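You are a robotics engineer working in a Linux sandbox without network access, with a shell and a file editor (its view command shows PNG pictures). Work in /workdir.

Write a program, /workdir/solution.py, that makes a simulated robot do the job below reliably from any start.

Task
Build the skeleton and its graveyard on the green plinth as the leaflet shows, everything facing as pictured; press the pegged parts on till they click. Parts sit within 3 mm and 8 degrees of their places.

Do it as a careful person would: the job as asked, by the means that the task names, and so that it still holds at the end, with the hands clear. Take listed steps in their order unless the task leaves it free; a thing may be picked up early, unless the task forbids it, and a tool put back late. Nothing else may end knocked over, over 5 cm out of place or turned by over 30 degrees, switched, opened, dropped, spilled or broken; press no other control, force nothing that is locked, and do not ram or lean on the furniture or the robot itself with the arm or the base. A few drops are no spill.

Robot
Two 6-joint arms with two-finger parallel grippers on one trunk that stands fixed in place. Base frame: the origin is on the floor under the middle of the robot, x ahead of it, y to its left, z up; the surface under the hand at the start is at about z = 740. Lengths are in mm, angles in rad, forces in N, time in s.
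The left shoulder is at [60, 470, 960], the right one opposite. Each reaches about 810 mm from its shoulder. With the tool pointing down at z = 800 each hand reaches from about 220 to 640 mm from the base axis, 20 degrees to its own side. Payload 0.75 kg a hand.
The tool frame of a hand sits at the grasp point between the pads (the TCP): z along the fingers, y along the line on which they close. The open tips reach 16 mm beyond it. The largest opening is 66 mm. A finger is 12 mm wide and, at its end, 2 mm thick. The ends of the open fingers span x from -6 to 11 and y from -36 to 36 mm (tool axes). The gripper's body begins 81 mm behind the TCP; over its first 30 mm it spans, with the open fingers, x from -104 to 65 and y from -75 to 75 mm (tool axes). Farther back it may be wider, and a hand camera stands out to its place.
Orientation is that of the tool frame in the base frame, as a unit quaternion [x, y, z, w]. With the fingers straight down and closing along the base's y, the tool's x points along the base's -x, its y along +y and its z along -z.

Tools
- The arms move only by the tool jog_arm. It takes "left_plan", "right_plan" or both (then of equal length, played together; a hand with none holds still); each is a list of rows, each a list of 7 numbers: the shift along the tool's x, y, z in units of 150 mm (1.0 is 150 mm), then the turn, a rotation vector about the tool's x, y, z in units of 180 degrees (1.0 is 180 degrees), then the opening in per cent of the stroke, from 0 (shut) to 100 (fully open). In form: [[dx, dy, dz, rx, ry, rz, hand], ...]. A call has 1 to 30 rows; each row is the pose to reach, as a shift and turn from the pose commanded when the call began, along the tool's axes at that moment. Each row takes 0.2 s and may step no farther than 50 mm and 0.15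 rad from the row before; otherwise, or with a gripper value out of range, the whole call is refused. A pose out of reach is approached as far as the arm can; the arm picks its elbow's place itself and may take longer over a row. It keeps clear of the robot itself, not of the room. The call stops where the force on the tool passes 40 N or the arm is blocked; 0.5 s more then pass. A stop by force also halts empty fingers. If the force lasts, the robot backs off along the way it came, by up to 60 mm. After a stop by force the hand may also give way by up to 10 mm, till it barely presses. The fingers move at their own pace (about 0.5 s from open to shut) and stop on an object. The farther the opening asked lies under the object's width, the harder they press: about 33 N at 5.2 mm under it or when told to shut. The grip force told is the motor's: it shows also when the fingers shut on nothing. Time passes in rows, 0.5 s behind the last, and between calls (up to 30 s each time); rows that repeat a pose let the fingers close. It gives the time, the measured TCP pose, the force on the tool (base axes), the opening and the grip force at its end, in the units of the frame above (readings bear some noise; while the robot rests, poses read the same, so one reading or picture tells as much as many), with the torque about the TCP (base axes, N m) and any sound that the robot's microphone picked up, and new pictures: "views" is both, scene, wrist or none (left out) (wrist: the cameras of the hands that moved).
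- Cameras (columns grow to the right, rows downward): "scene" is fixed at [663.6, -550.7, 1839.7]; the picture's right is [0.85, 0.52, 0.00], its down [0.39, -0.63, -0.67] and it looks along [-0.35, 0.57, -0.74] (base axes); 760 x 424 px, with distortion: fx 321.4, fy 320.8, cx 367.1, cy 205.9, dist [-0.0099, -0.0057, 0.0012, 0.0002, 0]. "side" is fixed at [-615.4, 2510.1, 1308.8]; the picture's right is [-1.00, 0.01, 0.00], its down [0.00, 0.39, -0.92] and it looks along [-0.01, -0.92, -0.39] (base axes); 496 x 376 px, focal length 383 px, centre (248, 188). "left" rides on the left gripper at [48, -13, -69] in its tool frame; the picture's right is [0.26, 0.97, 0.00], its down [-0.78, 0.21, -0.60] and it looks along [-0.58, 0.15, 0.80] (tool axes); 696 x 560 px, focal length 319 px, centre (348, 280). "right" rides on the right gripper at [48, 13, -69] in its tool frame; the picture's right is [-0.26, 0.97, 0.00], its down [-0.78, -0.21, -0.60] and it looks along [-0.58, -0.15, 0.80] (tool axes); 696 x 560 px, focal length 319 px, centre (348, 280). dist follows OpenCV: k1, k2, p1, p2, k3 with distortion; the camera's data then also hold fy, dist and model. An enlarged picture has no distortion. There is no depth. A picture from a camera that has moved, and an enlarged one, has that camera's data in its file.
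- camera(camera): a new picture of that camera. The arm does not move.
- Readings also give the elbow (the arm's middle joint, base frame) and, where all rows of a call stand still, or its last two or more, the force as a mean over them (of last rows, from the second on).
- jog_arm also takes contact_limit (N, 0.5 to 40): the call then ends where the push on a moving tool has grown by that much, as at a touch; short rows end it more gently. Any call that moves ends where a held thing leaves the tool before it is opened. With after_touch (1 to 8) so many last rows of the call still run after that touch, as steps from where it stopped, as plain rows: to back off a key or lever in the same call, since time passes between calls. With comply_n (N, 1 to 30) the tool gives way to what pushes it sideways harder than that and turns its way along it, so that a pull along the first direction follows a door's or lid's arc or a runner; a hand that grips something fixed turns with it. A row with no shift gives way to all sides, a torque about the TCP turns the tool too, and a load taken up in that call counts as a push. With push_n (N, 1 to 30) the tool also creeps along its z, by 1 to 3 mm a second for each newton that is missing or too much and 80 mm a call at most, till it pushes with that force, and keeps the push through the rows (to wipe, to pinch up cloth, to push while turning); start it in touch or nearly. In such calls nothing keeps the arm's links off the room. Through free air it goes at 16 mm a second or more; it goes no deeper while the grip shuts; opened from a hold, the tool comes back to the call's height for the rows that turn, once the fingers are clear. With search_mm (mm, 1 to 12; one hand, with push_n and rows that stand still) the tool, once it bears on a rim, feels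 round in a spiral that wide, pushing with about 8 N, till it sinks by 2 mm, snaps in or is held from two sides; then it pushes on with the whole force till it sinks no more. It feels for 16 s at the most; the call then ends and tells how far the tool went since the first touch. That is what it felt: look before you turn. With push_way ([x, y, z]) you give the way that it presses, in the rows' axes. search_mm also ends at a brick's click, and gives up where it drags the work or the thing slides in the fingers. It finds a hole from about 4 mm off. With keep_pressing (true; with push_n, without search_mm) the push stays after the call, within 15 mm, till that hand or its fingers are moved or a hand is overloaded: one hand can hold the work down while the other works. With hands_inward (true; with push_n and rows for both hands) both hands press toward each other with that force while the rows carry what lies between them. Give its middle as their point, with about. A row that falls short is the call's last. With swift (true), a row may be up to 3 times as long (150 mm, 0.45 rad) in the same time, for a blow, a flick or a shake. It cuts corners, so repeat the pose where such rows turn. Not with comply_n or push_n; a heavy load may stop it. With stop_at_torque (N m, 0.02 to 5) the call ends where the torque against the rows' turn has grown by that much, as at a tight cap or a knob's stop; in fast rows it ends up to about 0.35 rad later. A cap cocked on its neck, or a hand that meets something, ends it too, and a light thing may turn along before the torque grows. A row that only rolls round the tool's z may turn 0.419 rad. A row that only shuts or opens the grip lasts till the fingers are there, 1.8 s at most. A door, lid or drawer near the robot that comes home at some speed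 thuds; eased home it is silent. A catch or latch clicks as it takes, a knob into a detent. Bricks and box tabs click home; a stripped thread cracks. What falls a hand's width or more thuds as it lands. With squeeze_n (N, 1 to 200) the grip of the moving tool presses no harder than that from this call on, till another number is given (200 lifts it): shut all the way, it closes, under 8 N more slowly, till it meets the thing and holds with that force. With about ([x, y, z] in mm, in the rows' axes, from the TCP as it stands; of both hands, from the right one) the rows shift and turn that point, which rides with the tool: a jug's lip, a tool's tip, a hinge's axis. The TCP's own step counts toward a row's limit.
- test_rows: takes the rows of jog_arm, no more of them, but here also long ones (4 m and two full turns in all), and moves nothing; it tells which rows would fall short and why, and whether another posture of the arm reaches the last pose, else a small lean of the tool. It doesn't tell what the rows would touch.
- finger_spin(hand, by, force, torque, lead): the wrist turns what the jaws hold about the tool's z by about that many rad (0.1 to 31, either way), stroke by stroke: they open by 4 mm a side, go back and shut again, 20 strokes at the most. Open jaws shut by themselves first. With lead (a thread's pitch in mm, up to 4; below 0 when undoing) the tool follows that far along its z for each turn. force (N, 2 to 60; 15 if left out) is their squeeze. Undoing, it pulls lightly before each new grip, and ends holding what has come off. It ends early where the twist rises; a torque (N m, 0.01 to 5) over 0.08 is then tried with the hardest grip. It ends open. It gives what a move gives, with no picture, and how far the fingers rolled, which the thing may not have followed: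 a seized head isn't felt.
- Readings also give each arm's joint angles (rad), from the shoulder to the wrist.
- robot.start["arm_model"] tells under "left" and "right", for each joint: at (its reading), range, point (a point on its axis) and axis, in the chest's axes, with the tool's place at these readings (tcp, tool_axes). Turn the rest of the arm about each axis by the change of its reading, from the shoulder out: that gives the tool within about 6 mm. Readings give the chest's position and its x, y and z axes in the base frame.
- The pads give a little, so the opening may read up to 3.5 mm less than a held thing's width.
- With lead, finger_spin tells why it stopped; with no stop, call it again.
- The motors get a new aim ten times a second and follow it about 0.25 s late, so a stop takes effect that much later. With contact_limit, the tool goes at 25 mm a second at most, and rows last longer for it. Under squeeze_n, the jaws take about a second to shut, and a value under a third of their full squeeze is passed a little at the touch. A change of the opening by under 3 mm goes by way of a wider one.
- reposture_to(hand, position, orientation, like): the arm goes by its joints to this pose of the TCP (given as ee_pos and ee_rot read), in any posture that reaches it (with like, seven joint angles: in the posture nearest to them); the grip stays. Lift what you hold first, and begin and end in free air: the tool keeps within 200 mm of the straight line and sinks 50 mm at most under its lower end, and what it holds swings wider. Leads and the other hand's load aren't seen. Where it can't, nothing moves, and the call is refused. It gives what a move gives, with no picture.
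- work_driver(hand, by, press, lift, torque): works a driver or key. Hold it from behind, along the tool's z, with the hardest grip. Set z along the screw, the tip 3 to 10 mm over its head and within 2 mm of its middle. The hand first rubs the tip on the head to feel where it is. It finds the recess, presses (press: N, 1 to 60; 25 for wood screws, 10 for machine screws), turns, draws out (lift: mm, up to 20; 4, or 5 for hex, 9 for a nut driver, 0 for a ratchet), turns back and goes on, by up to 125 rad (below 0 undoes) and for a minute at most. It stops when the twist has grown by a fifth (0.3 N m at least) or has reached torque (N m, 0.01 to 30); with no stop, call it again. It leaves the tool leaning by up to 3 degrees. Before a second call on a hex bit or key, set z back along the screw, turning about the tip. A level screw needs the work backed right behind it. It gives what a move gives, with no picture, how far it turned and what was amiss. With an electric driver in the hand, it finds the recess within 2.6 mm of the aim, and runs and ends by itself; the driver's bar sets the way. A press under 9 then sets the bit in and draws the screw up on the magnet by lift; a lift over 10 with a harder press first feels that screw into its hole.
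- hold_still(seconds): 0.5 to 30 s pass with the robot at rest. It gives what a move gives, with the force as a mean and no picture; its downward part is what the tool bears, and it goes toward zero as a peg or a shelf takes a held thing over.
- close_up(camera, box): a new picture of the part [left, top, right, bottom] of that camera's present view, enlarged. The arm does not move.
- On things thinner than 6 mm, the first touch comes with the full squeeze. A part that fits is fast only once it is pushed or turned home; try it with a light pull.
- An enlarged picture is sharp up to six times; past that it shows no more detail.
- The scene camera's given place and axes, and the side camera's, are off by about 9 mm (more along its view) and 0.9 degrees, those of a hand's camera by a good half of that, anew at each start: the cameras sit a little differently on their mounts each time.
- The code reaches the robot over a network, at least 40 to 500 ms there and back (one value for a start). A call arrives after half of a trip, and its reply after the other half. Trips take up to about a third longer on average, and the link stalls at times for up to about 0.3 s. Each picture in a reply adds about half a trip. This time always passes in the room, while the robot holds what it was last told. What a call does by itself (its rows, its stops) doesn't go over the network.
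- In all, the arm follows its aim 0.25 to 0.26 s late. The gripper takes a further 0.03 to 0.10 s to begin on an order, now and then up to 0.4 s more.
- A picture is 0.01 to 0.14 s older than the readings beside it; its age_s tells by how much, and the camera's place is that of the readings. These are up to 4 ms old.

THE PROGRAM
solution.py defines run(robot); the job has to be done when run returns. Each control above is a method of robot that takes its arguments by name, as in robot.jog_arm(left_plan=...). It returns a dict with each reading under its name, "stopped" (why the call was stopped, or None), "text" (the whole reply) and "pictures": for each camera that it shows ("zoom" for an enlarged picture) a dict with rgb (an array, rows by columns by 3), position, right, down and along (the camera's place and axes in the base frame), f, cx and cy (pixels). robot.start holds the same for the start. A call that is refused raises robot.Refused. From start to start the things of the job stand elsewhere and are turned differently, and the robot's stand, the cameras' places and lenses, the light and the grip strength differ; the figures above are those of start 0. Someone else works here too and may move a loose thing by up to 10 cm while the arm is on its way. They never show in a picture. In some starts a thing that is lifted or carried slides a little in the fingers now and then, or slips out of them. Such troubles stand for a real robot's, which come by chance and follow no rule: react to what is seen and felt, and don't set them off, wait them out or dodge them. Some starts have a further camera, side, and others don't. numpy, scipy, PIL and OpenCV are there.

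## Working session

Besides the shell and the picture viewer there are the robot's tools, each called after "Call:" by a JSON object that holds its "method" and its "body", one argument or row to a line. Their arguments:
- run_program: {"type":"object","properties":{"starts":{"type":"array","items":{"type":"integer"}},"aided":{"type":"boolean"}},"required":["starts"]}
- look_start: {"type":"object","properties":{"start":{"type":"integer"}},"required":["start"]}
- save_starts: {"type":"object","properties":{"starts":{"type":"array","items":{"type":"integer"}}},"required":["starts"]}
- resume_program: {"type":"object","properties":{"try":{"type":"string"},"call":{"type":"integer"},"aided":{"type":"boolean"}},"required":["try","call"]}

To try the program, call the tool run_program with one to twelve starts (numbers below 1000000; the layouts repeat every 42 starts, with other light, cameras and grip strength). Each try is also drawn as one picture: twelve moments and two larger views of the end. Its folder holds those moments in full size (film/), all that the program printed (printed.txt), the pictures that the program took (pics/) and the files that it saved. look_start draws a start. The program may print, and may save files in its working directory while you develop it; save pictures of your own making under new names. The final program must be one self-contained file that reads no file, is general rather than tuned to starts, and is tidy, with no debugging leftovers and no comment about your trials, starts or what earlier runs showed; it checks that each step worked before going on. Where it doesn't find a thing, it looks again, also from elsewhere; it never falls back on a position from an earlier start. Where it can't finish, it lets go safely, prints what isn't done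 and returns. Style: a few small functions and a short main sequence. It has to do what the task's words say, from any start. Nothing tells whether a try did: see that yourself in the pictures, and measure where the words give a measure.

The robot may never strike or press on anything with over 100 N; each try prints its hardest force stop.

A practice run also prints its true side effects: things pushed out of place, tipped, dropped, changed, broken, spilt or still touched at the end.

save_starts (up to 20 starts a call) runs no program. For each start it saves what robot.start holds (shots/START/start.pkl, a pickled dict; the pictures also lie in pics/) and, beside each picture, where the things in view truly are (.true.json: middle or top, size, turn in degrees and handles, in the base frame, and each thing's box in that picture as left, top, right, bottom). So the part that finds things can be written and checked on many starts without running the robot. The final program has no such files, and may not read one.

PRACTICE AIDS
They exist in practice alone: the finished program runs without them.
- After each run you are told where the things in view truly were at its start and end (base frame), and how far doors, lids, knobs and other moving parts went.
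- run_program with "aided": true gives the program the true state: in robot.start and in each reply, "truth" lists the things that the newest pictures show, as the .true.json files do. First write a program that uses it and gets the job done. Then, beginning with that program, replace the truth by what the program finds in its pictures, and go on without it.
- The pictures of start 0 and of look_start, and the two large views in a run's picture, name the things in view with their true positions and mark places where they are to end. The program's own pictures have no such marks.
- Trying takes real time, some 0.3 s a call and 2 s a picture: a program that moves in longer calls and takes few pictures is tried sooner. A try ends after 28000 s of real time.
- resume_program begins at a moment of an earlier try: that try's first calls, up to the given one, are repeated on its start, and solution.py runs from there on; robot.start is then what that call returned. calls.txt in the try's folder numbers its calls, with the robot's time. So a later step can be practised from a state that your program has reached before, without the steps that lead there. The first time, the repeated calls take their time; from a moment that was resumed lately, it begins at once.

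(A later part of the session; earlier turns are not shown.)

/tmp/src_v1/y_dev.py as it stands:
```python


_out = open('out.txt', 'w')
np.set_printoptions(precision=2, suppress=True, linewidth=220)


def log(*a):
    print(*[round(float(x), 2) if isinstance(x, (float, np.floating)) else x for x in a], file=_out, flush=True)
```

```bash
cd /workdir; cat src/d_arm.py src/e_survey.py
```

```text
# ---------------------------------------------------------------- the arms

UPPER_ARM, FOREARM, HAND = 305.9, 300.0, 199.7
SHOULDER = {'left': np.array([60, 470, 960.0]), 'right': np.array([60, -470, 960.0])}
FLANGE = pose(X * HAND, Y * np.pi / 2)
STIFFNESS = np.array([43, 265, 227, 10.4, 37.1, 10.4]) * 1000  # N mm / rad
DEAD_BAND = rad([0.29, 0.78, 0.5, 0.15, 0.12, 0.35])
SAG = rad([0, -1.15, -0.58, 0, 0.1, 0])
LEAST_MOVE = np.array([0.6, 1.2, 1.5, 2, 1, 3]) / 1000
OPEN = 66.0
PAD = np.array([3, 0, 9.0])


def joint_frames(side, q):
    steps = zip((SHOULDER[side], 0 * X, UPPER_ARM * X, FOREARM * X, 0 * X, 0 * X), (Z, Y, Y, X, Y, X), q)
    T, frames = np.eye(4), []
    for shift, axis, angle in steps:
        T = T @ pose(shift, axis * angle)
        frames.append((T[:3, 3], T[:3, :3] @ axis))
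    return frames, T @ FLANGE


def forward(side, q):
    return joint_frames(side, q)[1]


def joints(side, T):
    """The joint angles for a tool pose, elbow up; beyond reach, those of the stretched arm."""
    d = T[:3, 3] - HAND * T[:3, 2] - SHOULDER[side]
    span, waist, rise = norm(d), np.arctan2(d[1], d[0]), np.arctan2(d[2], norm(d[:2]))
    up = rise + np.arccos(min(1, (span ** 2 + UPPER_ARM ** 2 - FOREARM ** 2) / (2 * span * UPPER_ARM)))
    fore = rise - np.arccos(min(1, (span ** 2 - UPPER_ARM ** 2 + FOREARM ** 2) / (2 * span * FOREARM)))
    M = (pose(turn=Y * fore) @ pose(turn=-Z * waist) @ T @ inv(FLANGE))[:3, :3]
    return np.array([waist, -up, up - fore, np.arctan2(M[1, 0], -M[2, 0]), np.arccos(np.clip(M[0, 0], -1, 1)),
                     np.arctan2(M[0, 1], M[0, 2])])


def stride(side, a, b, shift, turn):
    """How many steps of that size the tool needs between two postures."""
    poses = [forward(side, a + (b - a) * s) for s in np.linspace(0, 1, 2 if abs(b - a).max() < 0.2 else 9)]
    steps = np.array([twist(inv(P) @ Q) for P, Q in zip(poses, poses[1:])])
    return len(steps) * max(norm(steps[:, :3], axis=1).max() / shift, norm(steps[:, 3:], axis=1).max() / turn)


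def eased(steps):
    """Shares of a way of so many steps that start and end gently."""
    share = np.cumsum([0.5] + [1.0] * int(np.ceil(steps - 1)) + [0.5, 0.25, 0.1])
    return share / share[-1]


class Filter:
    """A Kalman filter whose state starts at zero."""

    def __init__(self, spread):
        self.x, self.P = np.zeros(len(spread)), np.diag(np.square(spread))

    def update(self, miss, noise, gate=40):
        """Corrects the state so that miss(state) gets small; refuses what does not fit the rest."""
        x = self.x
        for _ in range(3):
            r = miss(x)
            H = np.array([(miss(x + 1e-5 * e) - r) / 1e-5 for e in np.eye(len(x))]).T
            r = r + H @ (self.x - x)
            S = H @ self.P @ H.T + noise
            gain = self.P @ H.T @ inv(S)
            x = self.x - gain @ r
        self.surprise = r @ inv(S) @ r
        if self.surprise < gate:
            self.x, self.P = x, self.P - gain @ S @ gain.T
        return self.surprise < gate


class Calibration(Filter):
    """The joints' errors, the cameras' mounts, and the place of the plinth that serves as a gauge."""

    first = {'left': 0, 'right': 20}

    def __init__(self):
        self.forget()

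    def forget(self):
        arm = np.r_[rad([2, 2, 2, 3, 3, 3]), rad([1, 0.5, 0.5, 0.7, 0.7, 0.3]), rad([0.7, 0.5]), [7] * 3, [0.008] * 3]
        super().__init__(np.r_[arm, arm, 0, 0, 0])

    def errors(self, side, q, x=None):
        """True joint angles less those read: offsets, errors of scale, and sag."""
        e = (self.x if x is None else x)[self.first[side]:]
        middle = np.array([-0.8 * np.sign(SHOULDER[side][1]), -0.9, 1.2, 0, 1.3, 0])
        reach = np.cos(q[1]) + np.cos(q[1] + q[2]) - 1.5
        return e[:6] + e[6:12] * (q - middle) + np.r_[0, e[12:14] * reach, 0, 0, 0]

    def mount(self, side, x=None):
        e = (self.x if x is None else x)[self.first[side] + 14:]
        return pose(e[:3], e[3:6])

    def camera(self, side, q, nominal, x=None):
        return forward(side, q + self.errors(side, q, x)) @ self.mount(side, x) @ nominal

    def plinth(self, x=None):
        e = (self.x if x is None else x)[40:]
        return flat(e[0], e[1], TABLE, e[2])

    def expect_plinth(self, T):
        self.x[40:], self.P[40:, 40:] = (T[0, 3], T[1, 3], heading(T)), np.diag([40, 40, 0.2]) ** 2


def finger_solids(width):
    blade = np.array([[x, y, z] for z, xs, ys in ((16, (-2.0, 7.9), (0, 1.1)), (-38, (-22.7, 17.8), (5.85, 27.6)))
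                      for x in xs for y in ys])
    root = np.r_[blade[4:], [[-29, 8, -58], [-29, 31, -58]], ring(11, 7, (20, -54))[:, [0, 2, 1]],
                 ring(11, 31, (20, -54))[:, [0, 2, 1]]]
    return [(V + Y * width / 2) * [1, s, 1] for V in (blade, root) for s in (1, -1)]


BODY = [box(169, 156, -160, -81, (-19.5, 0)), box(46, 70, -81, -52, (52, 0)), box(70, 70, -235, -160)]
BODY_POINTS = np.r_[Shape(BODY, step=25).points, grid(72, 24) + [-19.5, 0, -81], [[52, 0, -52]]]
FINGER_POINTS = Shape(finger_solids(0)[::2], step=5).points


def finger_points(width):
    finger = FINGER_POINTS + Y * width / 2
    return np.r_[finger, finger * [1, -1, 1]]


def hand_points(width):
    """Points all over the fingers and the body of the hand, in the tool's frame."""
    return np.r_[finger_points(width), BODY_POINTS]


def hand(T, width):
    return Thing(Shape(finger_solids(width) + BODY, step=50), T)


def links(side, T):
    """Points round the upper arm, and round the forearm, at this tool pose."""
    frames = joint_frames(side, joints(side, T))[0]
    return [(np.linspace(frames[k][0], frames[k + 1][0], 8)[:, None] + box(64, 64, -32, 32)).reshape(-1, 3) for k in (1, 2)]


def slack(side, T):
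    """How far the nearest joint stays from its limit at this tool pose."""
    q = joints(side, T)
    return min(q[2] - 0.35, q[1] + 1.95, 2 * (-0.15 - q[1]), 1.6 - abs(q[3]), q[4] - 0.25, 2.2 - q[4], 3.05 - abs(q[5]))


class Arm:
    """One arm with its hand and camera. To the part that it holds it is the base."""
    stack = []

    def __init__(self, robot, side, table):
        self.robot, self.side, self.table, self.calibration = robot, side, table, table.calibration
        self.outward = np.sign(SHOULDER[side][1])
        self.home = flat(330, 400 * self.outward, 1030) @ DOWN
        self.read(robot.start)
        self.command, self.bias, self.band, self.unsure = self.q + SAG, SAG, DEAD_BAND, True
        self.opening, self.clicked = OPEN, False
        self.held = self.grasp = self.origin = self.goal = None
        self.nominal = inv(forward(side, self.q)) @ camera_pose(robot.start['pictures'][side])
        self.blank = View(robot.start['pictures'][side], None)

    def read(self, reply):
        T = pose(reply[self.side + '_ee_pos'])
        T[:3, :3] = Rotation.from_quat(reply[self.side + '_ee_rot']).as_matrix()
        self.reply, self.q = reply, joints(self.side, T)
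        self.width, self.force = reply[self.side + '_width'], np.array(reply[self.side + '_contact_force'])

    @property
    def tool(self):
        """Where the tool truly is."""
        return self.truly(self.q)

    T = tool

    @property
    def points(self):
        """The hand and what it holds, in the tool's frame."""
        points = hand_points(self.opening or self.width)
        return np.r_[points, apply(self.held.place, self.held.shape.some)] if self.held else points

    @property
    def emptied(self):
        """Whether the fingers have shut where there should be a part between them."""
        return self.held and self.width < self.grasp.width / 2 - 1

    @property
    def other(self):
        return self.table.arms[self is self.table.arms[0]]

    def limb(self, T):
        """Points on the arm, the hand and its load at this tool pose."""
        return np.concatenate([apply(T, self.points), *links(self.side, T)])

    def body(self, T):
        """The arm and the hand at this tool pose, as things."""
        return [hand(T, (self.opening or self.width) + 4), Thing(Shape(links(self.side, T), step=200), np.eye(4))]

    def truly(self, q):
        return forward(self.side, q + self.calibration.errors(self.side, q))

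    def aim(self, T):
        """The joint readings at which the tool truly is at T."""
        q = joints(self.side, T)
        return q - self.calibration.errors(self.side, q - self.calibration.errors(self.side, q))

    def rows(self, commands):
        back, steps = inv(forward(self.side, self.command)), [np.zeros(6)]
        for q in commands:
            step = twist(back @ forward(self.side, q))
            if norm(step[3:] - steps[-1][3:]) > np.pi:
                step[3:] -= 2 * np.pi * unit(step[3:])
            steps.append(step)
        return {self.side + '_plan': [[*(step / np.repeat([150, np.pi], 3)).tolist(), 100 * self.opening / OPEN]
                                      for step in steps[1:]]}

    def allows(self, path):
        """Whether the robot would let the arm go through these joint readings."""
        some = np.linspace(0, len(path) - 1, min(len(path), 30)).round().astype(int)
        text = self.robot.test_rows(**self.rows([path[i] + SAG for i in some]))['text']
        if 'would fall short' in text: log('   refused', text.split('(')[1][:70])  # DEV
        return 'would fall short' not in text

    def play(self, commands, **options):
        """Plays joint commands as rows."""
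        commands = [a + (b - a) * s for a, b in zip([self.command] + commands, commands)
                    for s in np.linspace(0, 1, max(1, int(np.ceil(stride(self.side, a, b, 47, 0.14)))) + 1)[1:]]
        for k in range(0, len(commands), 30):
            self.read(self.robot.jog_arm(**self.rows(commands[k:k + 30]), **options))
            self.command = commands[k:k + 30][-1]
            self.clicked |= 'snap' in self.reply['text']
            if 'heard' in self.reply['text']: log('    ', said(self.reply).split(']', 1)[-1])  # DEV
            if self.reply['stopped'] or 'out of reach' in self.reply['text']:
                log('STOP', self.reply['stopped'], self.q, self.force, said(self.reply))
                self.command, self.bias, self.unsure = self.q + (0 if self.reply['stopped'] else SAG), SAG, True
                raise Trouble(self.reply['stopped'] or 'the arm could not get there')
            if self.emptied:
                raise Trouble(f'the {self.held.name} slipped out')

    def settle(self):
        """After a stop the commanded pose is not known; this sets it anew, in free air."""
        T = forward(self.side, self.q + SAG)
        self.read(self.robot.reposture_to(hand=self.side, position=T[:3, 3].tolist(),
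                                          orientation=Rotation.from_matrix(T[:3, :3]).as_quat().tolist()))
        self.command, self.bias, self.unsure = joints(self.side, T), SAG, False

    def follow(self, path, free=True):
        """Goes through joint readings, leading each moving joint by its friction; in free air it learns the sag."""
        steps = np.diff([self.q, *path], axis=0)
        moving, lead, commands = abs(steps).sum(0) > LEAST_MOVE, np.zeros(6), []
        for q, step in zip(path, steps):
            lead = np.where(moving & (abs(step) > 1e-4), np.sign(step), lead)
            commands.append(q + self.bias + lead * self.band)
        self.play([np.where(moving, q, self.command) for q in commands + commands[-1:] * 2 + [path[-1] + self.bias]])
        if free:
            short = moving * (path[-1] - self.q)
            self.bias = (self.bias + 0.35 * short).clip(SAG - 0.025, SAG + 0.025)
            self.band = (self.band + 0.2 * short * lead).clip(0.7 * DEAD_BAND, 1.3 * DEAD_BAND)
            if abs(path[-1] - self.q).max() > 0.05:
                log('HELD BACK', path[-1] - self.q, said(self.reply))
                raise Trouble('something held the arm back')

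    def levers(self, point):
        """How a point in the hand moves with each joint."""
        return np.transpose([np.cross(axis, point - origin) for origin, axis in joint_frames(self.side, self.q)[0]])

    def nudge(self, point, shift, which, free=True):
        """Shifts a point in the hand a little by as few joints as will do, since each sticks and slips."""
        step = np.zeros(6)
        step[which] = np.linalg.solve(self.levers(point)[:len(which), which], shift[:len(which)])
        self.follow([self.q + step * s for s in eased(norm(shift) / 2.5)[:-1]] + [self.q + step], free)

    def ramp(self, command):
        self.play([self.command + (command - self.command) * s for s in (0.3, 0.55, 0.75, 0.9, 1, 1)])

    def push(self, point, force):
        """Leads the springy joints by as much as exerts that force at the point."""
        lead = force @ self.levers(point) / STIFFNESS
        self.ramp(self.q + self.bias + lead + self.band * np.tanh(2 * lead / self.band))

    def line(self, start, end, pace):
        """Joint readings on the straight way between two tool poses."""
        turn = twist(inv(start) @ end)[3:]
        shift = end[:3, 3] - start[:3, 3]
        steps = eased(max(norm(shift) / pace, norm(turn) / min(0.1, pace / 100)))
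        return [self.aim(pose(shift * s) @ start @ pose(turn=turn * s)) for s in steps]

    def move(self, T, within=None, pace=30.0, at=PAD, free=True):
        """Goes straight to T, and corrects till the point at (in the tool's frame) is within so many mm."""
        self.follow(self.line(self.tool, T, pace), free)
        for _ in range(4):
            if within and norm(apply(self.tool, at) - apply(T, at)) > within:
                self.follow([self.aim(T)])

    def above(self, T, floor):
        """T raised till the hand and its load are above the floor, and drawn in as far as the reach asks."""
        T = raised(T, max(0, floor - apply(T, self.points)[:, 2].min()))
        while joints(self.side, T)[2] < 0.4:
            T = pose(2 * unit((SHOULDER[self.side] - T[:3, 3] + HAND * T[:3, 2]) * [1, 1, 0])) @ T
        return T

    def routes(self, T):
        """Joint readings that go up, across clear of all things, and down to T, clear of the other arm; the lowest first."""
        start, things, other = self.tool, self.table.others(self.held) + self.table.leaflets, self.other.body(self.other.tool)
        berth = min(25, gap(self.limb(start), other) - 3, gap(self.limb(T), other) - 3)
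        for floor in TABLE + np.arange(110, 350, 20):
            up, over = self.above(start, floor), self.above(T, floor)
            a, b = self.aim(up), self.aim(over)
            across = [a + (b - a) * s for s in eased(stride(self.side, a, b, 40, 0.12))]
            swept = np.concatenate([apply(self.truly(q), self.points) for q in across])
            if swept[:, 2].min() > TABLE + 95 and gap(swept, things, 16) > 15:
                rise, sink = (self.line(P, Q, 25) if abs(P - Q).max() > 0.1 else [] for P, Q in ((start, up), (over, T)))
                if gap(np.concatenate([self.limb(self.truly(q)) for q in rise + across + sink]), other) > max(5, berth):
                    yield rise + across + sink

    def way(self, T, margin=0):
        """A route to T that the robot allows, with a margin toward itself, if there is one."""
        end = self.aim(pose(-(X + Z) * margin) @ T)
        return next((route for route in islice(self.routes(T), 0, 5, 2) if self.allows(route + [end])), None)

    def travel(self, T):
        if self.unsure:
            self.follow(self.line(self.tool, self.above(self.tool, TABLE + 120), 20), free=False)
            self.settle()
        path = self.way(T)
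        if not path:
            raise Trouble('there is no free way for the arm')
        self.follow(path)

    def grip(self, opening, **options):
        self.opening = opening
        self.play([self.command] * 3, **options)

    @property
    def sight(self):
        """The camera's present view, without a picture."""
        view = copy(self.blank)
        view.camera = self.calibration.camera(self.side, self.q, self.nominal)
        return view

    def look(self, box=None):
        if box is None:
            picture = self.robot.camera(camera=self.side)['pictures'][self.side]
        else:
            picture = self.robot.close_up(camera=self.side, box=[int(b) for b in box])['pictures']['zoom']
        return self.view(picture)

    def view(self, picture):
        q = joints(self.side, camera_pose(picture) @ inv(self.nominal))
        view = View(picture, self.calibration.camera(self.side, q, self.nominal))
        view.q = q
        view.free[view.mask(finger_solids(self.width), inv(self.calibration.mount(self.side) @ self.nominal), 4)] = 0
        return view


# ---------------------------------------------------------------- learning the arms' errors

FREE = (15, 15, 15, 0.1, 0.1, 0.1)


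def measure_mount(arm, pictures):
    """Finds how the camera sits on the hand from the outline of the fingers, which alone stay dark in all the pictures."""
    blades = Shape(finger_solids(arm.width)[:2], step=1)
    blades.sharp[:] = False
    blades.sides[blades.points[:, 2] < -24] = 0
    view = View(dict(pictures[0], rgb=np.max([picture['rgb'] for picture in pictures], axis=0)), arm.nominal)
    fit = search(view, blades, [np.eye(4)], 26, (6, 6, 6, 0.008, 0.008, 0.008), axes=(X, Y, Z), keep=20, blur=7)[0]
    log('mount', arm.side, fit.score, twist(fit.T))
    if fit.score < 0.7:
        raise Trouble(f'the {arm.side} camera does not make out the fingers')
    noise = inv(fit.information + np.eye(6) * 1e-6) + np.diag([0.1] * 3 + [0.001] * 3) ** 2
    arm.calibration.update(lambda x: twist(arm.calibration.mount(arm.side, x) @ fit.T), noise, gate=np.inf)


def learn_from_plinth(arm, view, fit):
    seen, cal = inv(view.camera) @ fit.T, arm.calibration
    lever = np.eye(6)
    lever[:3, 3:] = np.cross(np.eye(3), inv(seen)[:3, 3])
    noise = inv(fit.information + np.eye(6) * 1e-6) + lever @ np.diag([0.6] * 3 + [0.002] * 3) ** 2 @ lever.T
    ok = cal.update(lambda x: twist(inv(cal.camera(arm.side, view.q, arm.nominal, x) @ seen) @ cal.plinth(x)), noise)
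    view.camera = cal.camera(arm.side, view.q, arm.nominal)
    fit.T = view.camera @ seen
    return ok


def tool_looking_at(arm, target, distance, way, roll, row=-0.45):
    """A tool pose whose camera sees the target above the fingers, along that way."""
    ray = unit(apply(arm.nominal, [0, row, 1]) - arm.nominal[:3, 3])
    R = swing(-Z, way) @ pose(turn=Z * roll) @ DOWN @ swing(ray, Z)
    return pose(target - R[:3, :3] @ (ray * distance + arm.nominal[:3, 3])) @ R


def slanted(azimuth, slope):
    return np.array([np.cos(azimuth) * np.sin(slope), np.sin(azimuth) * np.sin(slope), -np.cos(slope)])


def aloft(T, floor):
    """Whether all of the hand is above the floor, before the leaflet and off the robot's deck."""
    x, y, z = apply(T, hand_points(OPEN)).T
    return z.min() > floor and (x - 0.55 * (z - TABLE)).max() < 555 and T[0, 3] > 215 and x.min() > 120


def viewpoints(arm, target, distances, slopes, floor):
    """All tried tool poses within reach that look at the target and stay above the floor."""
    away = np.arctan2(*(target - SHOULDER[arm.side])[1::-1])
    poses = [tool_looking_at(arm, target, d, slanted(away + a, s), away + r) for d in distances for s in rad(slopes)
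             for a in rad(np.arange(0, 360, 30)) for r in rad(np.arange(-120, 121, 40))]
    return [T for T in poses if slack(arm.side, T) > 0.15 and aloft(T, floor)]


def frame(view, points, margin=12.0):
    """A box of the picture that holds the points."""
    pixels, size = view.pixel(points), np.array(view.free.shape[::-1])
    half = min(1, max(1 / 6, ((np.ptp(pixels, axis=0) + 2 * margin) / size).max())) * size / 2
    middle = np.clip((pixels.min(0) + pixels.max(0)) / 2, half, size - half)
    return np.r_[middle - half, middle + half]


def close_look(arm, points, margin=12.0):
    return arm.look(frame(arm.sight, points, margin))


def gauge(arm, guesses, radius, view):
    """Learns from the plinth as it shows in the view; tells whether it was found."""
    guesses = [pose(s * (T[:3, 3] - view.camera[:3, 3])) @ T for T in guesses for s in (0, -0.06, 0.06, -0.12, 0.12)]
    fit = search(view, PLINTH, guesses, radius, FREE, keep=12, blur=6)[0]
    if fit.score > 0.6 and not arm.calibration.P[40:].any():
        arm.calibration.expect_plinth(fit.T)
    ok = fit.score > 0.6 and learn_from_plinth(arm, view, fit)
    log('gauge', arm.side, fit.score, ok, getattr(arm.calibration, 'surprise', 0), twist(fit.T) * D)
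    return ok


def calibrate(arm, around):
    """Learns the arm's errors from looking at the plinth in postures that differ as much as they can."""
    cal, been, good = arm.calibration, [], 0
    poses = viewpoints(arm, np.r_[around, TABLE + 20], (250, 330, 430), (10, 25, 40, 55), 870)
    postures = np.array([joints(arm.side, T) for T in poses])
    while good < 7 and len(been) < 14:
        if good:
            merit = norm((postures[:, None] - been) * [3, 2, 1.5, 1.5, 1.5, 0.5], axis=2).min(1)
        else:
            merit = np.array([T[2, 3] / 100 - 4 * T[2, 2] for T in poses]) - abs(postures[:, 5])
        arm.travel(poses.pop(merit.argmax()))
        been, postures = been + [arm.q], np.delete(postures, merit.argmax(), axis=0)
        if good:
            guesses = [cal.plinth() @ pose(turn=Z * a) for a in rad([-4, 0, 4])]
            good += gauge(arm, guesses, 30, close_look(arm, apply(cal.plinth(), PLINTH.corners), 30))
        else:
            view = arm.look()
            good += gauge(arm, Part('plinth').turned(flat(*(green_patch(view)[1] or around), TABLE)), 45, view)
    if good < 6:
        raise Trouble(f'the {arm.side} camera does not make out the plinth')
```

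```bash
cd /workdir; cat src/g_find.py src/y_dev.py dev/logw.py dev/common.py dev/m10.py dev/build.sh
```

```text
# ---------------------------------------------------------------- finding things

STANDING, TUMBLED = (4, 4, 2, 0.015, 0.015, 0.1), (4, 4, 4, 0.1, 0.1, 0.1)  # how far a pose may be from its guess
BLACK = ('fence', 'raven', 'hat')


def channels(view):
    return np.moveaxis(cv2.GaussianBlur(view.image, (0, 0), 1.5), 2, 0)


def green_patch(view):
    """The area and the middle of the largest green patch on the table that could be the plinth."""
    r, g, b = channels(view)
    labels = cv2.connectedComponents(np.uint8((g > 1.02 * r) & (g > 1.12 * b) & (g > 0.3) & (view.free > 0)))[1]
    patches = [(0, None)]
    for k in np.argsort(-np.bincount(labels.ravel())[1:])[:4] + 1:
        hull = cv2.convexHull(view.ground(np.argwhere(labels == k)[::5, ::-1], TABLE + 13)[:, :2].astype('f'))
        (x, y), sides, _ = cv2.minAreaRect(hull)
        if max(sides) < 260 and min(sides) > 70 and x < 680:
            patches.append((cv2.contourArea(hull), (x, y)))
    return max(patches, key=FIRST)


def blue_mat(views):
    """The least and the greatest x and y of the mat."""
    points = []
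    for view in views:
        r, g, b = channels(view)
        blue = cv2.morphologyEx(np.uint8((b > 1.08 * r) & (g > 1.05 * r) & (b > 0.3) & (view.free > 0)), cv2.MORPH_OPEN, np.ones((7, 7)))
        ground = view.ground(np.argwhere(blue)[::7, ::-1], TABLE)
        points.append(ground[norm(ground - view.camera[:3, 3], axis=1) < 600, :2])
    cells, hits = np.unique(np.concatenate(points) // 5, axis=0, return_counts=True)
    if (hits > 2).sum() < 1000:
        raise Trouble('the mat is not to be seen')
    return np.percentile(cells[hits > 2] * 5 + 2.5, [0.5, 99.5], axis=0)


def lookouts(arm, roll=0.0):
    """Tool poses from which the arm's camera sees its half of the table."""
    poses = []
    for x, y in ((250, 370), (250, 100), (470, 100), (470, 370)):
        target = np.array([x, y * arm.outward, TABLE])
        away = np.arctan2(*(target - SHOULDER[arm.side])[1::-1])
        tries = (tool_looking_at(arm, target, 400, slanted(away, slope), roll, -0.5) for slope in rad([0, 10, 20, 30]))
        poses += [T for T in tries if slack(arm.side, T) > 0.15][:1]
    return poses


def tour(table, near, roll=0.0):
    """Takes the hands from lookout to lookout, the nearest first, and gives each arm with its view."""
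    stops = [(arm, T) for arm in table.arms for T in lookouts(arm, roll)]
    for arm, T in stops if near is None else sorted(stops, key=lambda stop: norm(stop[1][:2, 3] - near)):
        table.park(arm.other)
        arm.opening = 0 if arm.held else OPEN
        arm.travel(T)
        yield arm, arm.look()


def unchanged(table, view):
    """The pixels that look as they did at the start from about the same place."""
    old, near = min(table.views, key=lambda old: norm(old.camera[:3, 3] - view.camera[:3, 3])), np.ones((7, 7))
    source = old.pixel(view.ground(np.indices(view.free.shape)[::-1].reshape(2, -1).T, TABLE + 10)).reshape(*view.free.shape, 2)
    before = old.at(old.image, source)
    change = np.maximum(view.image - cv2.dilate(before, near), cv2.erode(before, near) - view.image).max(2)
    return cv2.erode(np.uint8(change < 0.04) * old.at(old.free, source), near) > 0


def traced(view, things, width):
    """The pixels near the edges of the things."""
    mask = np.zeros_like(view.free)
    for thing in things:
        for u, v in outline(view, thing.shape, thing.T, [other for other in things if other is not thing])[1].clip(-99, 9999):
            cv2.circle(mask, (round(u), round(v)), width, 1, -1)
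    return mask > 0


def sights(table, view, known, seen):
    """Places on and near the mat, other than those seen, where something shows outside the known pixels; the most striking first."""
    dx, dy = (cv2.Sobel(view.image, -1, i, 1 - i, scale=1 / 8) for i in (1, 0))
    weight = cv2.erode(view.free, np.ones((5, 5))) * ~known / ((dx * dx + dy * dy).sum(2) + 0.03 ** 2)
    xx, xy, yy = (cv2.GaussianBlur(weight * products.sum(2), (0, 0), 9) for products in (dx * dx, dx * dy, dy * dy))
    corners = (xx + yy) / 2 - np.hypot((xx - yy) / 2, xy)
    peaks = np.argwhere((corners == cv2.dilate(corners, np.ones((21, 21)))) & (corners > 0.07))
    places = view.ground(peaks[np.argsort(-corners[tuple(peaks.T)]), ::-1], TABLE + 18)
    inside = ((places[:, :2] > table.mat[0] - [50, 130]) & (places[:, :2] < table.mat[1] + [90, 130])).all(1)
    for place in places[inside & (unit(view.camera[:3, 3] - places)[:, 2] > 0.8)]:
        if all(norm(place - other) > 18 for other in seen):
            seen.append(place)
            yield place


def has_colour(view, part, T):
    """Whether the colour that shows where the part is taken to be could be its own."""
    pixels = view.image[view.covered([Thing(part.shape, T)]) & (view.free > 0)]
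    r, g, b = np.median(pixels, axis=0) if len(pixels) else (0, 0, 1)
    if part.name in BLACK:
        return r < 0.72 and b < 1.15 * r
    return r > 0.5 and b < 1.08 * r and g < 1.04 * r and (r > 1.2 * g and r > 1.6 * b) == (part.name == 'pumpkin')


def recognise(table, view, part, guesses, radius, by_colour=False):
    """The best fit of the part near any of the guessed poses, facing any way."""
    others, spread = table.others(part), STANDING if all(map(upright, guesses)) else TUMBLED
    fits = search(view, part.shape, guesses, radius, spread, others, keep=6 + len(guesses) // 80, blur=5)
    fits = [fit for fit in fits if not by_colour or has_colour(view, part, fit.T)] or [Fit(guesses[0])]
    if fits[0].score > 0.4 and part.name not in ALIKE:
        fits = [refine(view, part.shape, fits[0].T @ pose(turn=Z * a), spread, others, (4, 3, 3)) for a in rad(np.arange(0, 360, 45))]
    return max(fits, key=lambda fit: fit.evidence)


def lowered(view, T, drop):
    """T moved along the line of sight, where a picture tells least, so that it sinks by about so much."""
    ray = 0.025 * (T[:3, 3] - view.camera[:3, 3])
    return pose(-drop * ray * ray[2] / (1 + ray[2] ** 2)) @ T


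def rested(table, view, thing, T):
    """The pose T, as found in the view, with the thing at rest on what lies under it."""
    def height(T):
        points = apply(T, shape.corners)
        return (points[:, 2] - table.floor(points, thing)).min()

    shape = thing.shape
    for down in shape.undersides[shape.undersides @ -T[2, :3] > 0.99][:1]:
        T = T @ pose(shape.middle) @ swing(down, -T[2, :3]) @ pose(-shape.middle)
    T = lowered(view, T, height(T))
    return raised(T, -height(T))


def find_standing(table, parts):
    """Finds the parts that stand about, from enlarged pictures of whatever is not known."""
    best = {part: Fit(None) for part in parts}
    for roll, enough in ((0, 0.58), (0.8, 0.5), (-0.8, 0.45)):
        seen = []
        for arm, view in tour(table, None, roll):
            for place in sights(table, view, view.covered(table.things, 4), seen):
                if gap(place[None], [part for part in parts if part not in best]) > 15:
                    zoom = close_look(arm, place + box(120, 120, 0, 0), 0)
                    fits = {part: recognise(table, zoom, part, part.turned(flat(*place[:2], TABLE)), 32, by_colour=True) for part in best}
                    part = max(fits, key=lambda part: fits[part].evidence)
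                    log('  sight', place[:2], *[f'{p.name[:3]} {f.score:.2f}/{f.evidence:.0f}' for p, f in fits.items() if f.length])
                    if fits[part].length > 2.5 * part.shape.radius:
                        best[part] = max(best[part], fits[part], key=lambda fit: fit.evidence)
                for part in [part for part in best if best[part].score > enough]:
                    part.put(level(best.pop(part).T))
                    table.things.append(part)
                    log('found', part.name, twist(part.T) * D)
                if not best:
                    return
    raise Missing(*best)


def fallen_poses(table, view, part, place):
    """The poses in which a lost part may show at that place."""
    spot = view.ground(view.pixel(place), table.floor(place[None], part)[0] + 8)[0] - Z * 8
    resting = [T for rest in part.rests() for T in part.turned(part.shape.laid(rest, spot))]
    return resting + [base.T @ seat for seat, base in part.seats]


def find_again(table, part):
    """Finds a part that has been dropped, knocked or moved: in a seat, or at rest in any attitude."""
    table.things, near, best, seen_in = table.others(part), part.middle, Fit(None), None
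    large = [thing for thing in table.things if thing.name in TOPS]
    for roll in (0, 0.8, -0.8):
        for arm, view in tour(table, near[:2], roll):
            known = unchanged(table, view) | traced(view, large, 5) | view.covered(table.others(*large), 4)
            for place in islice(sights(table, view, known, []), 6):
                zoom = close_look(arm, place + box(140, 140, 0, 0), 0)
                zoom.free[traced(zoom, table.things, round(4 * zoom.f / view.f))] = 0
                fit = recognise(table, zoom, part, fallen_poses(table, zoom, part, place), 36, by_colour=True)
                log('  sight', place[:2], fit.score, fit.length / part.shape.radius, fit.evidence, -fit.T[2, :3])
                arm.robot.note('fit', name=part.name, T=fit.T)  # DEV
                if fit.length > 3 * part.shape.radius and fit.evidence > best.evidence:
                    best, seen_in = fit, zoom
                if best.score > 0.7:
                    break
            if best.score > 0.58:
                break
        if best.score > 0.46:
            seats = [(seat, base) for seat, base in part.seats if any(apart(T, best.T, 40) < 9 for T in part.alike(base.T @ seat))]
            part.put(*seats[-1] if seats else [rested(table, seen_in, part, best.T)])
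            log('found again', part.name, part.base, part.middle, -part.T[2, :3])
            return table.things.append(part)
    raise Missing(part)


def find_large(table, base, views):
    """Finds the plinth, the tray or the rack, with all that sits on it, in the first view that shows it well."""
    shape, best = joined(table.borne_by(base), base.T), Fit(None)
    for view in views:
        middle = view.ground(view.centre - [0, 0.4 * view.f], TABLE)[0]
        fit = search(view, shape, base.turned(pose(middle)), 200, (6, 6, 4, 0.02, 0.02, 0.1), keep=6, blur=4)[0]
        best = max(best, fit, key=lambda fit: (fit.score > 0.5, fit.evidence))
        if best.score > 0.66 and best.length > 6 * shape.radius:
            break
    log('found', base.name, best.score, best.length / shape.radius, twist(best.T) * D if best.score else '')
    if best.score < 0.5:
        raise Lost(base)
    base.put(level(best.T))


def survey(table):
    """Learns the arms' errors and where all the parts are."""
    table.calibration.forget()
    shots = [(arm, view.picture) for arm, view in tour(table, None)]
    for arm in table.arms:
        measure_mount(arm, [picture for eye, picture in shots if eye is arm])
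    around = max((green_patch(arm.view(picture)) for arm, picture in shots), key=FIRST)[1]
    if not around:
        raise Trouble('not found: plinth')
    for arm in table.arms[::-1]:
        table.park(arm.other)
        calibrate(arm, around)
    table.views = [arm.view(picture) for arm, picture in shots]
    table.lay_out(blue_mat(table.views))
    table.things = [Part('plinth', table.calibration.plinth())]
    arm.robot.note('cal', x=arm.calibration.x, P=arm.calibration.P)  # DEV
    for name, members in PACKED.items():
        holder = Part(name, np.eye(4))
        table.things += [holder] + [Part(member, place, holder) for member, place in members]
        find_large(table, holder, chain(table.views, (view for _, view in tour(table, None, 0.8))))
    find_standing(table, [Part(name) for name in PEGGED])
    return True


_out = open('out.txt', 'w')
np.set_printoptions(precision=1, suppress=True, linewidth=220)


def log(*a):
    print(*[round(float(x), 2) if isinstance(x, (float, np.floating)) else x for x in a], file=_out, flush=True)


def said(reply):
    return ' | '.join(l for l in reply['text'].split('\n') if l and not l.startswith(('left_', 'right_', 'chest', 'clock')))[:400]

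D = np.array([1, 1, 1, 57.3, 57.3, 57.3])
import pickle as _pk, cv2 as _cv2, time as _time
class Logged:
    """Development wrapper: records every call and reply."""
    def __init__(s,robot):
        s._r=robot; s.start=robot.start; s.Refused=robot.Refused; s._f=open('log.pkl','wb'); s.n=0; s._put('start',{},robot.start)
    def _put(s,name,kw,r):
        q=dict(r); q['pictures']={c:{**p,'rgb':_cv2.imencode('.jpg',p['rgb'],[_cv2.IMWRITE_JPEG_QUALITY,97,_cv2.IMWRITE_JPEG_SAMPLING_FACTOR,_cv2.IMWRITE_JPEG_SAMPLING_FACTOR_444])[1]} for c,p in r.get('pictures',{}).items()}
        _pk.dump((name,kw,q),s._f); s._f.flush()
    def note(s,what,**kw):
        _pk.dump(('note',dict(what=what,**kw),{}),s._f); s._f.flush()
    def __getattr__(s,name):
        def call(**kw):
            r=getattr(s._r,name)(**kw); s.n+=1; s._put(name,kw,r); return r
        return call

def things(reply):
    t = reply['truth']
    return t['things'] if isinstance(t, dict) else t

def true_pose(t):
    return flat(*t['centre'][:2], t['foot_top_z'][0], rad(t['yaw']))

NAMES = {'gravestone': 'gravestone', 'grave cross': 'cross', 'picket fence': 'fence', 'toy candle': 'candle', 'top hat': 'hat', 'leg bone': 'leg', 'graveyard plinth': 'plinth',
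         'arm bone': 'arm', 'backbone': 'backbone', 'pelvis': 'pelvis', 'ribcage': 'ribcage', 'grinning skull': 'skull', 'raven': 'raven', 'grinning pumpkin': 'pumpkin'}

def checkpoint(table, label, todo):
    robot = table.arms[0].robot
    arms = [(a.command, a.bias, a.band, a.unsure, a.opening, a.nominal) for a in table.arms]
    th = [(t.name, t.place, table.things.index(t.base) if t.base else None) for t in table.things]
    cal = table.arms[0].calibration
    robot.note('state', label=label, n=robot.n, state=(cal.x, cal.P, arms, th, table.mat, len(todo)))
    log('=====', label.upper(), 'call', robot.n, 'real', round(_time.time() - robot.t0))

def restore(robot, state):
    x, P, arms, th, mat, left = state
    robot.start['pictures'] = {s: robot.camera(camera=s)['pictures'][s] for s in ('left', 'right')}
    table = Table(robot); table.lay_out(mat)
    cal = table.arms[0].calibration; cal.x, cal.P = x, P
    for a, s in zip(table.arms, arms): a.command, a.bias, a.band, a.unsure, a.opening, a.nominal = s
    table.things = [Part(n, T) for n, T, _ in th]
    for t, (_, _, b) in zip(table.things, th):
        if b is not None: t.base = table.things[b]
    robot.note('cal', x=cal.x, P=cal.P)
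    return table, STEPS[len(STEPS) - left:]

def run(robot):
    import traceback
    global survey, bring_plinth
    robot = Logged(robot); robot.t0 = _time.time()
    robot.n = globals().get('N0', 0)
    if 'STATE' in globals():
        table, todo = restore(robot, STATE)
        survey, bring_plinth = (lambda t: 0), (lambda t: True)
    else:
        table, todo = Table(robot), list(STEPS)
    try:
        build(table, todo)
        table.park(*table.arms)
    except BaseException as e:
        log(traceback.format_exc()); print('FAILED', repr(e))
    print('left', len(todo), 'real', round(_time.time() - robot.t0))
    robot.camera(camera='scene')
#!/bin/bash
# usage: build.sh main.py [run label]
cd /workdir; cat src/[a-y]_*.py dev/logw.py dev/common.py $1 > solution.py
if [ -n "$2" ]; then (cd dev; python - $2 $3 <<'P' >> ../solution.py
import sys,pickle,base64
from rl import load
st=[kw for n,kw,r in load(sys.argv[1]) if n=='note' and kw['what']=='state' and (kw['label']==sys.argv[2] or str(kw['n'])==sys.argv[2])][-1]
print('resume at call',st['n'],file=sys.stderr)
print("N0=%d"%st["n"])
print("import base64\nSTATE=_pk.loads(base64.b64decode(%r))"%base64.b64encode(pickle.dumps(st['state'])))
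P
); fi
python -m py_compile solution.py && rm -rf __pycache__ && wc -l solution.py
```

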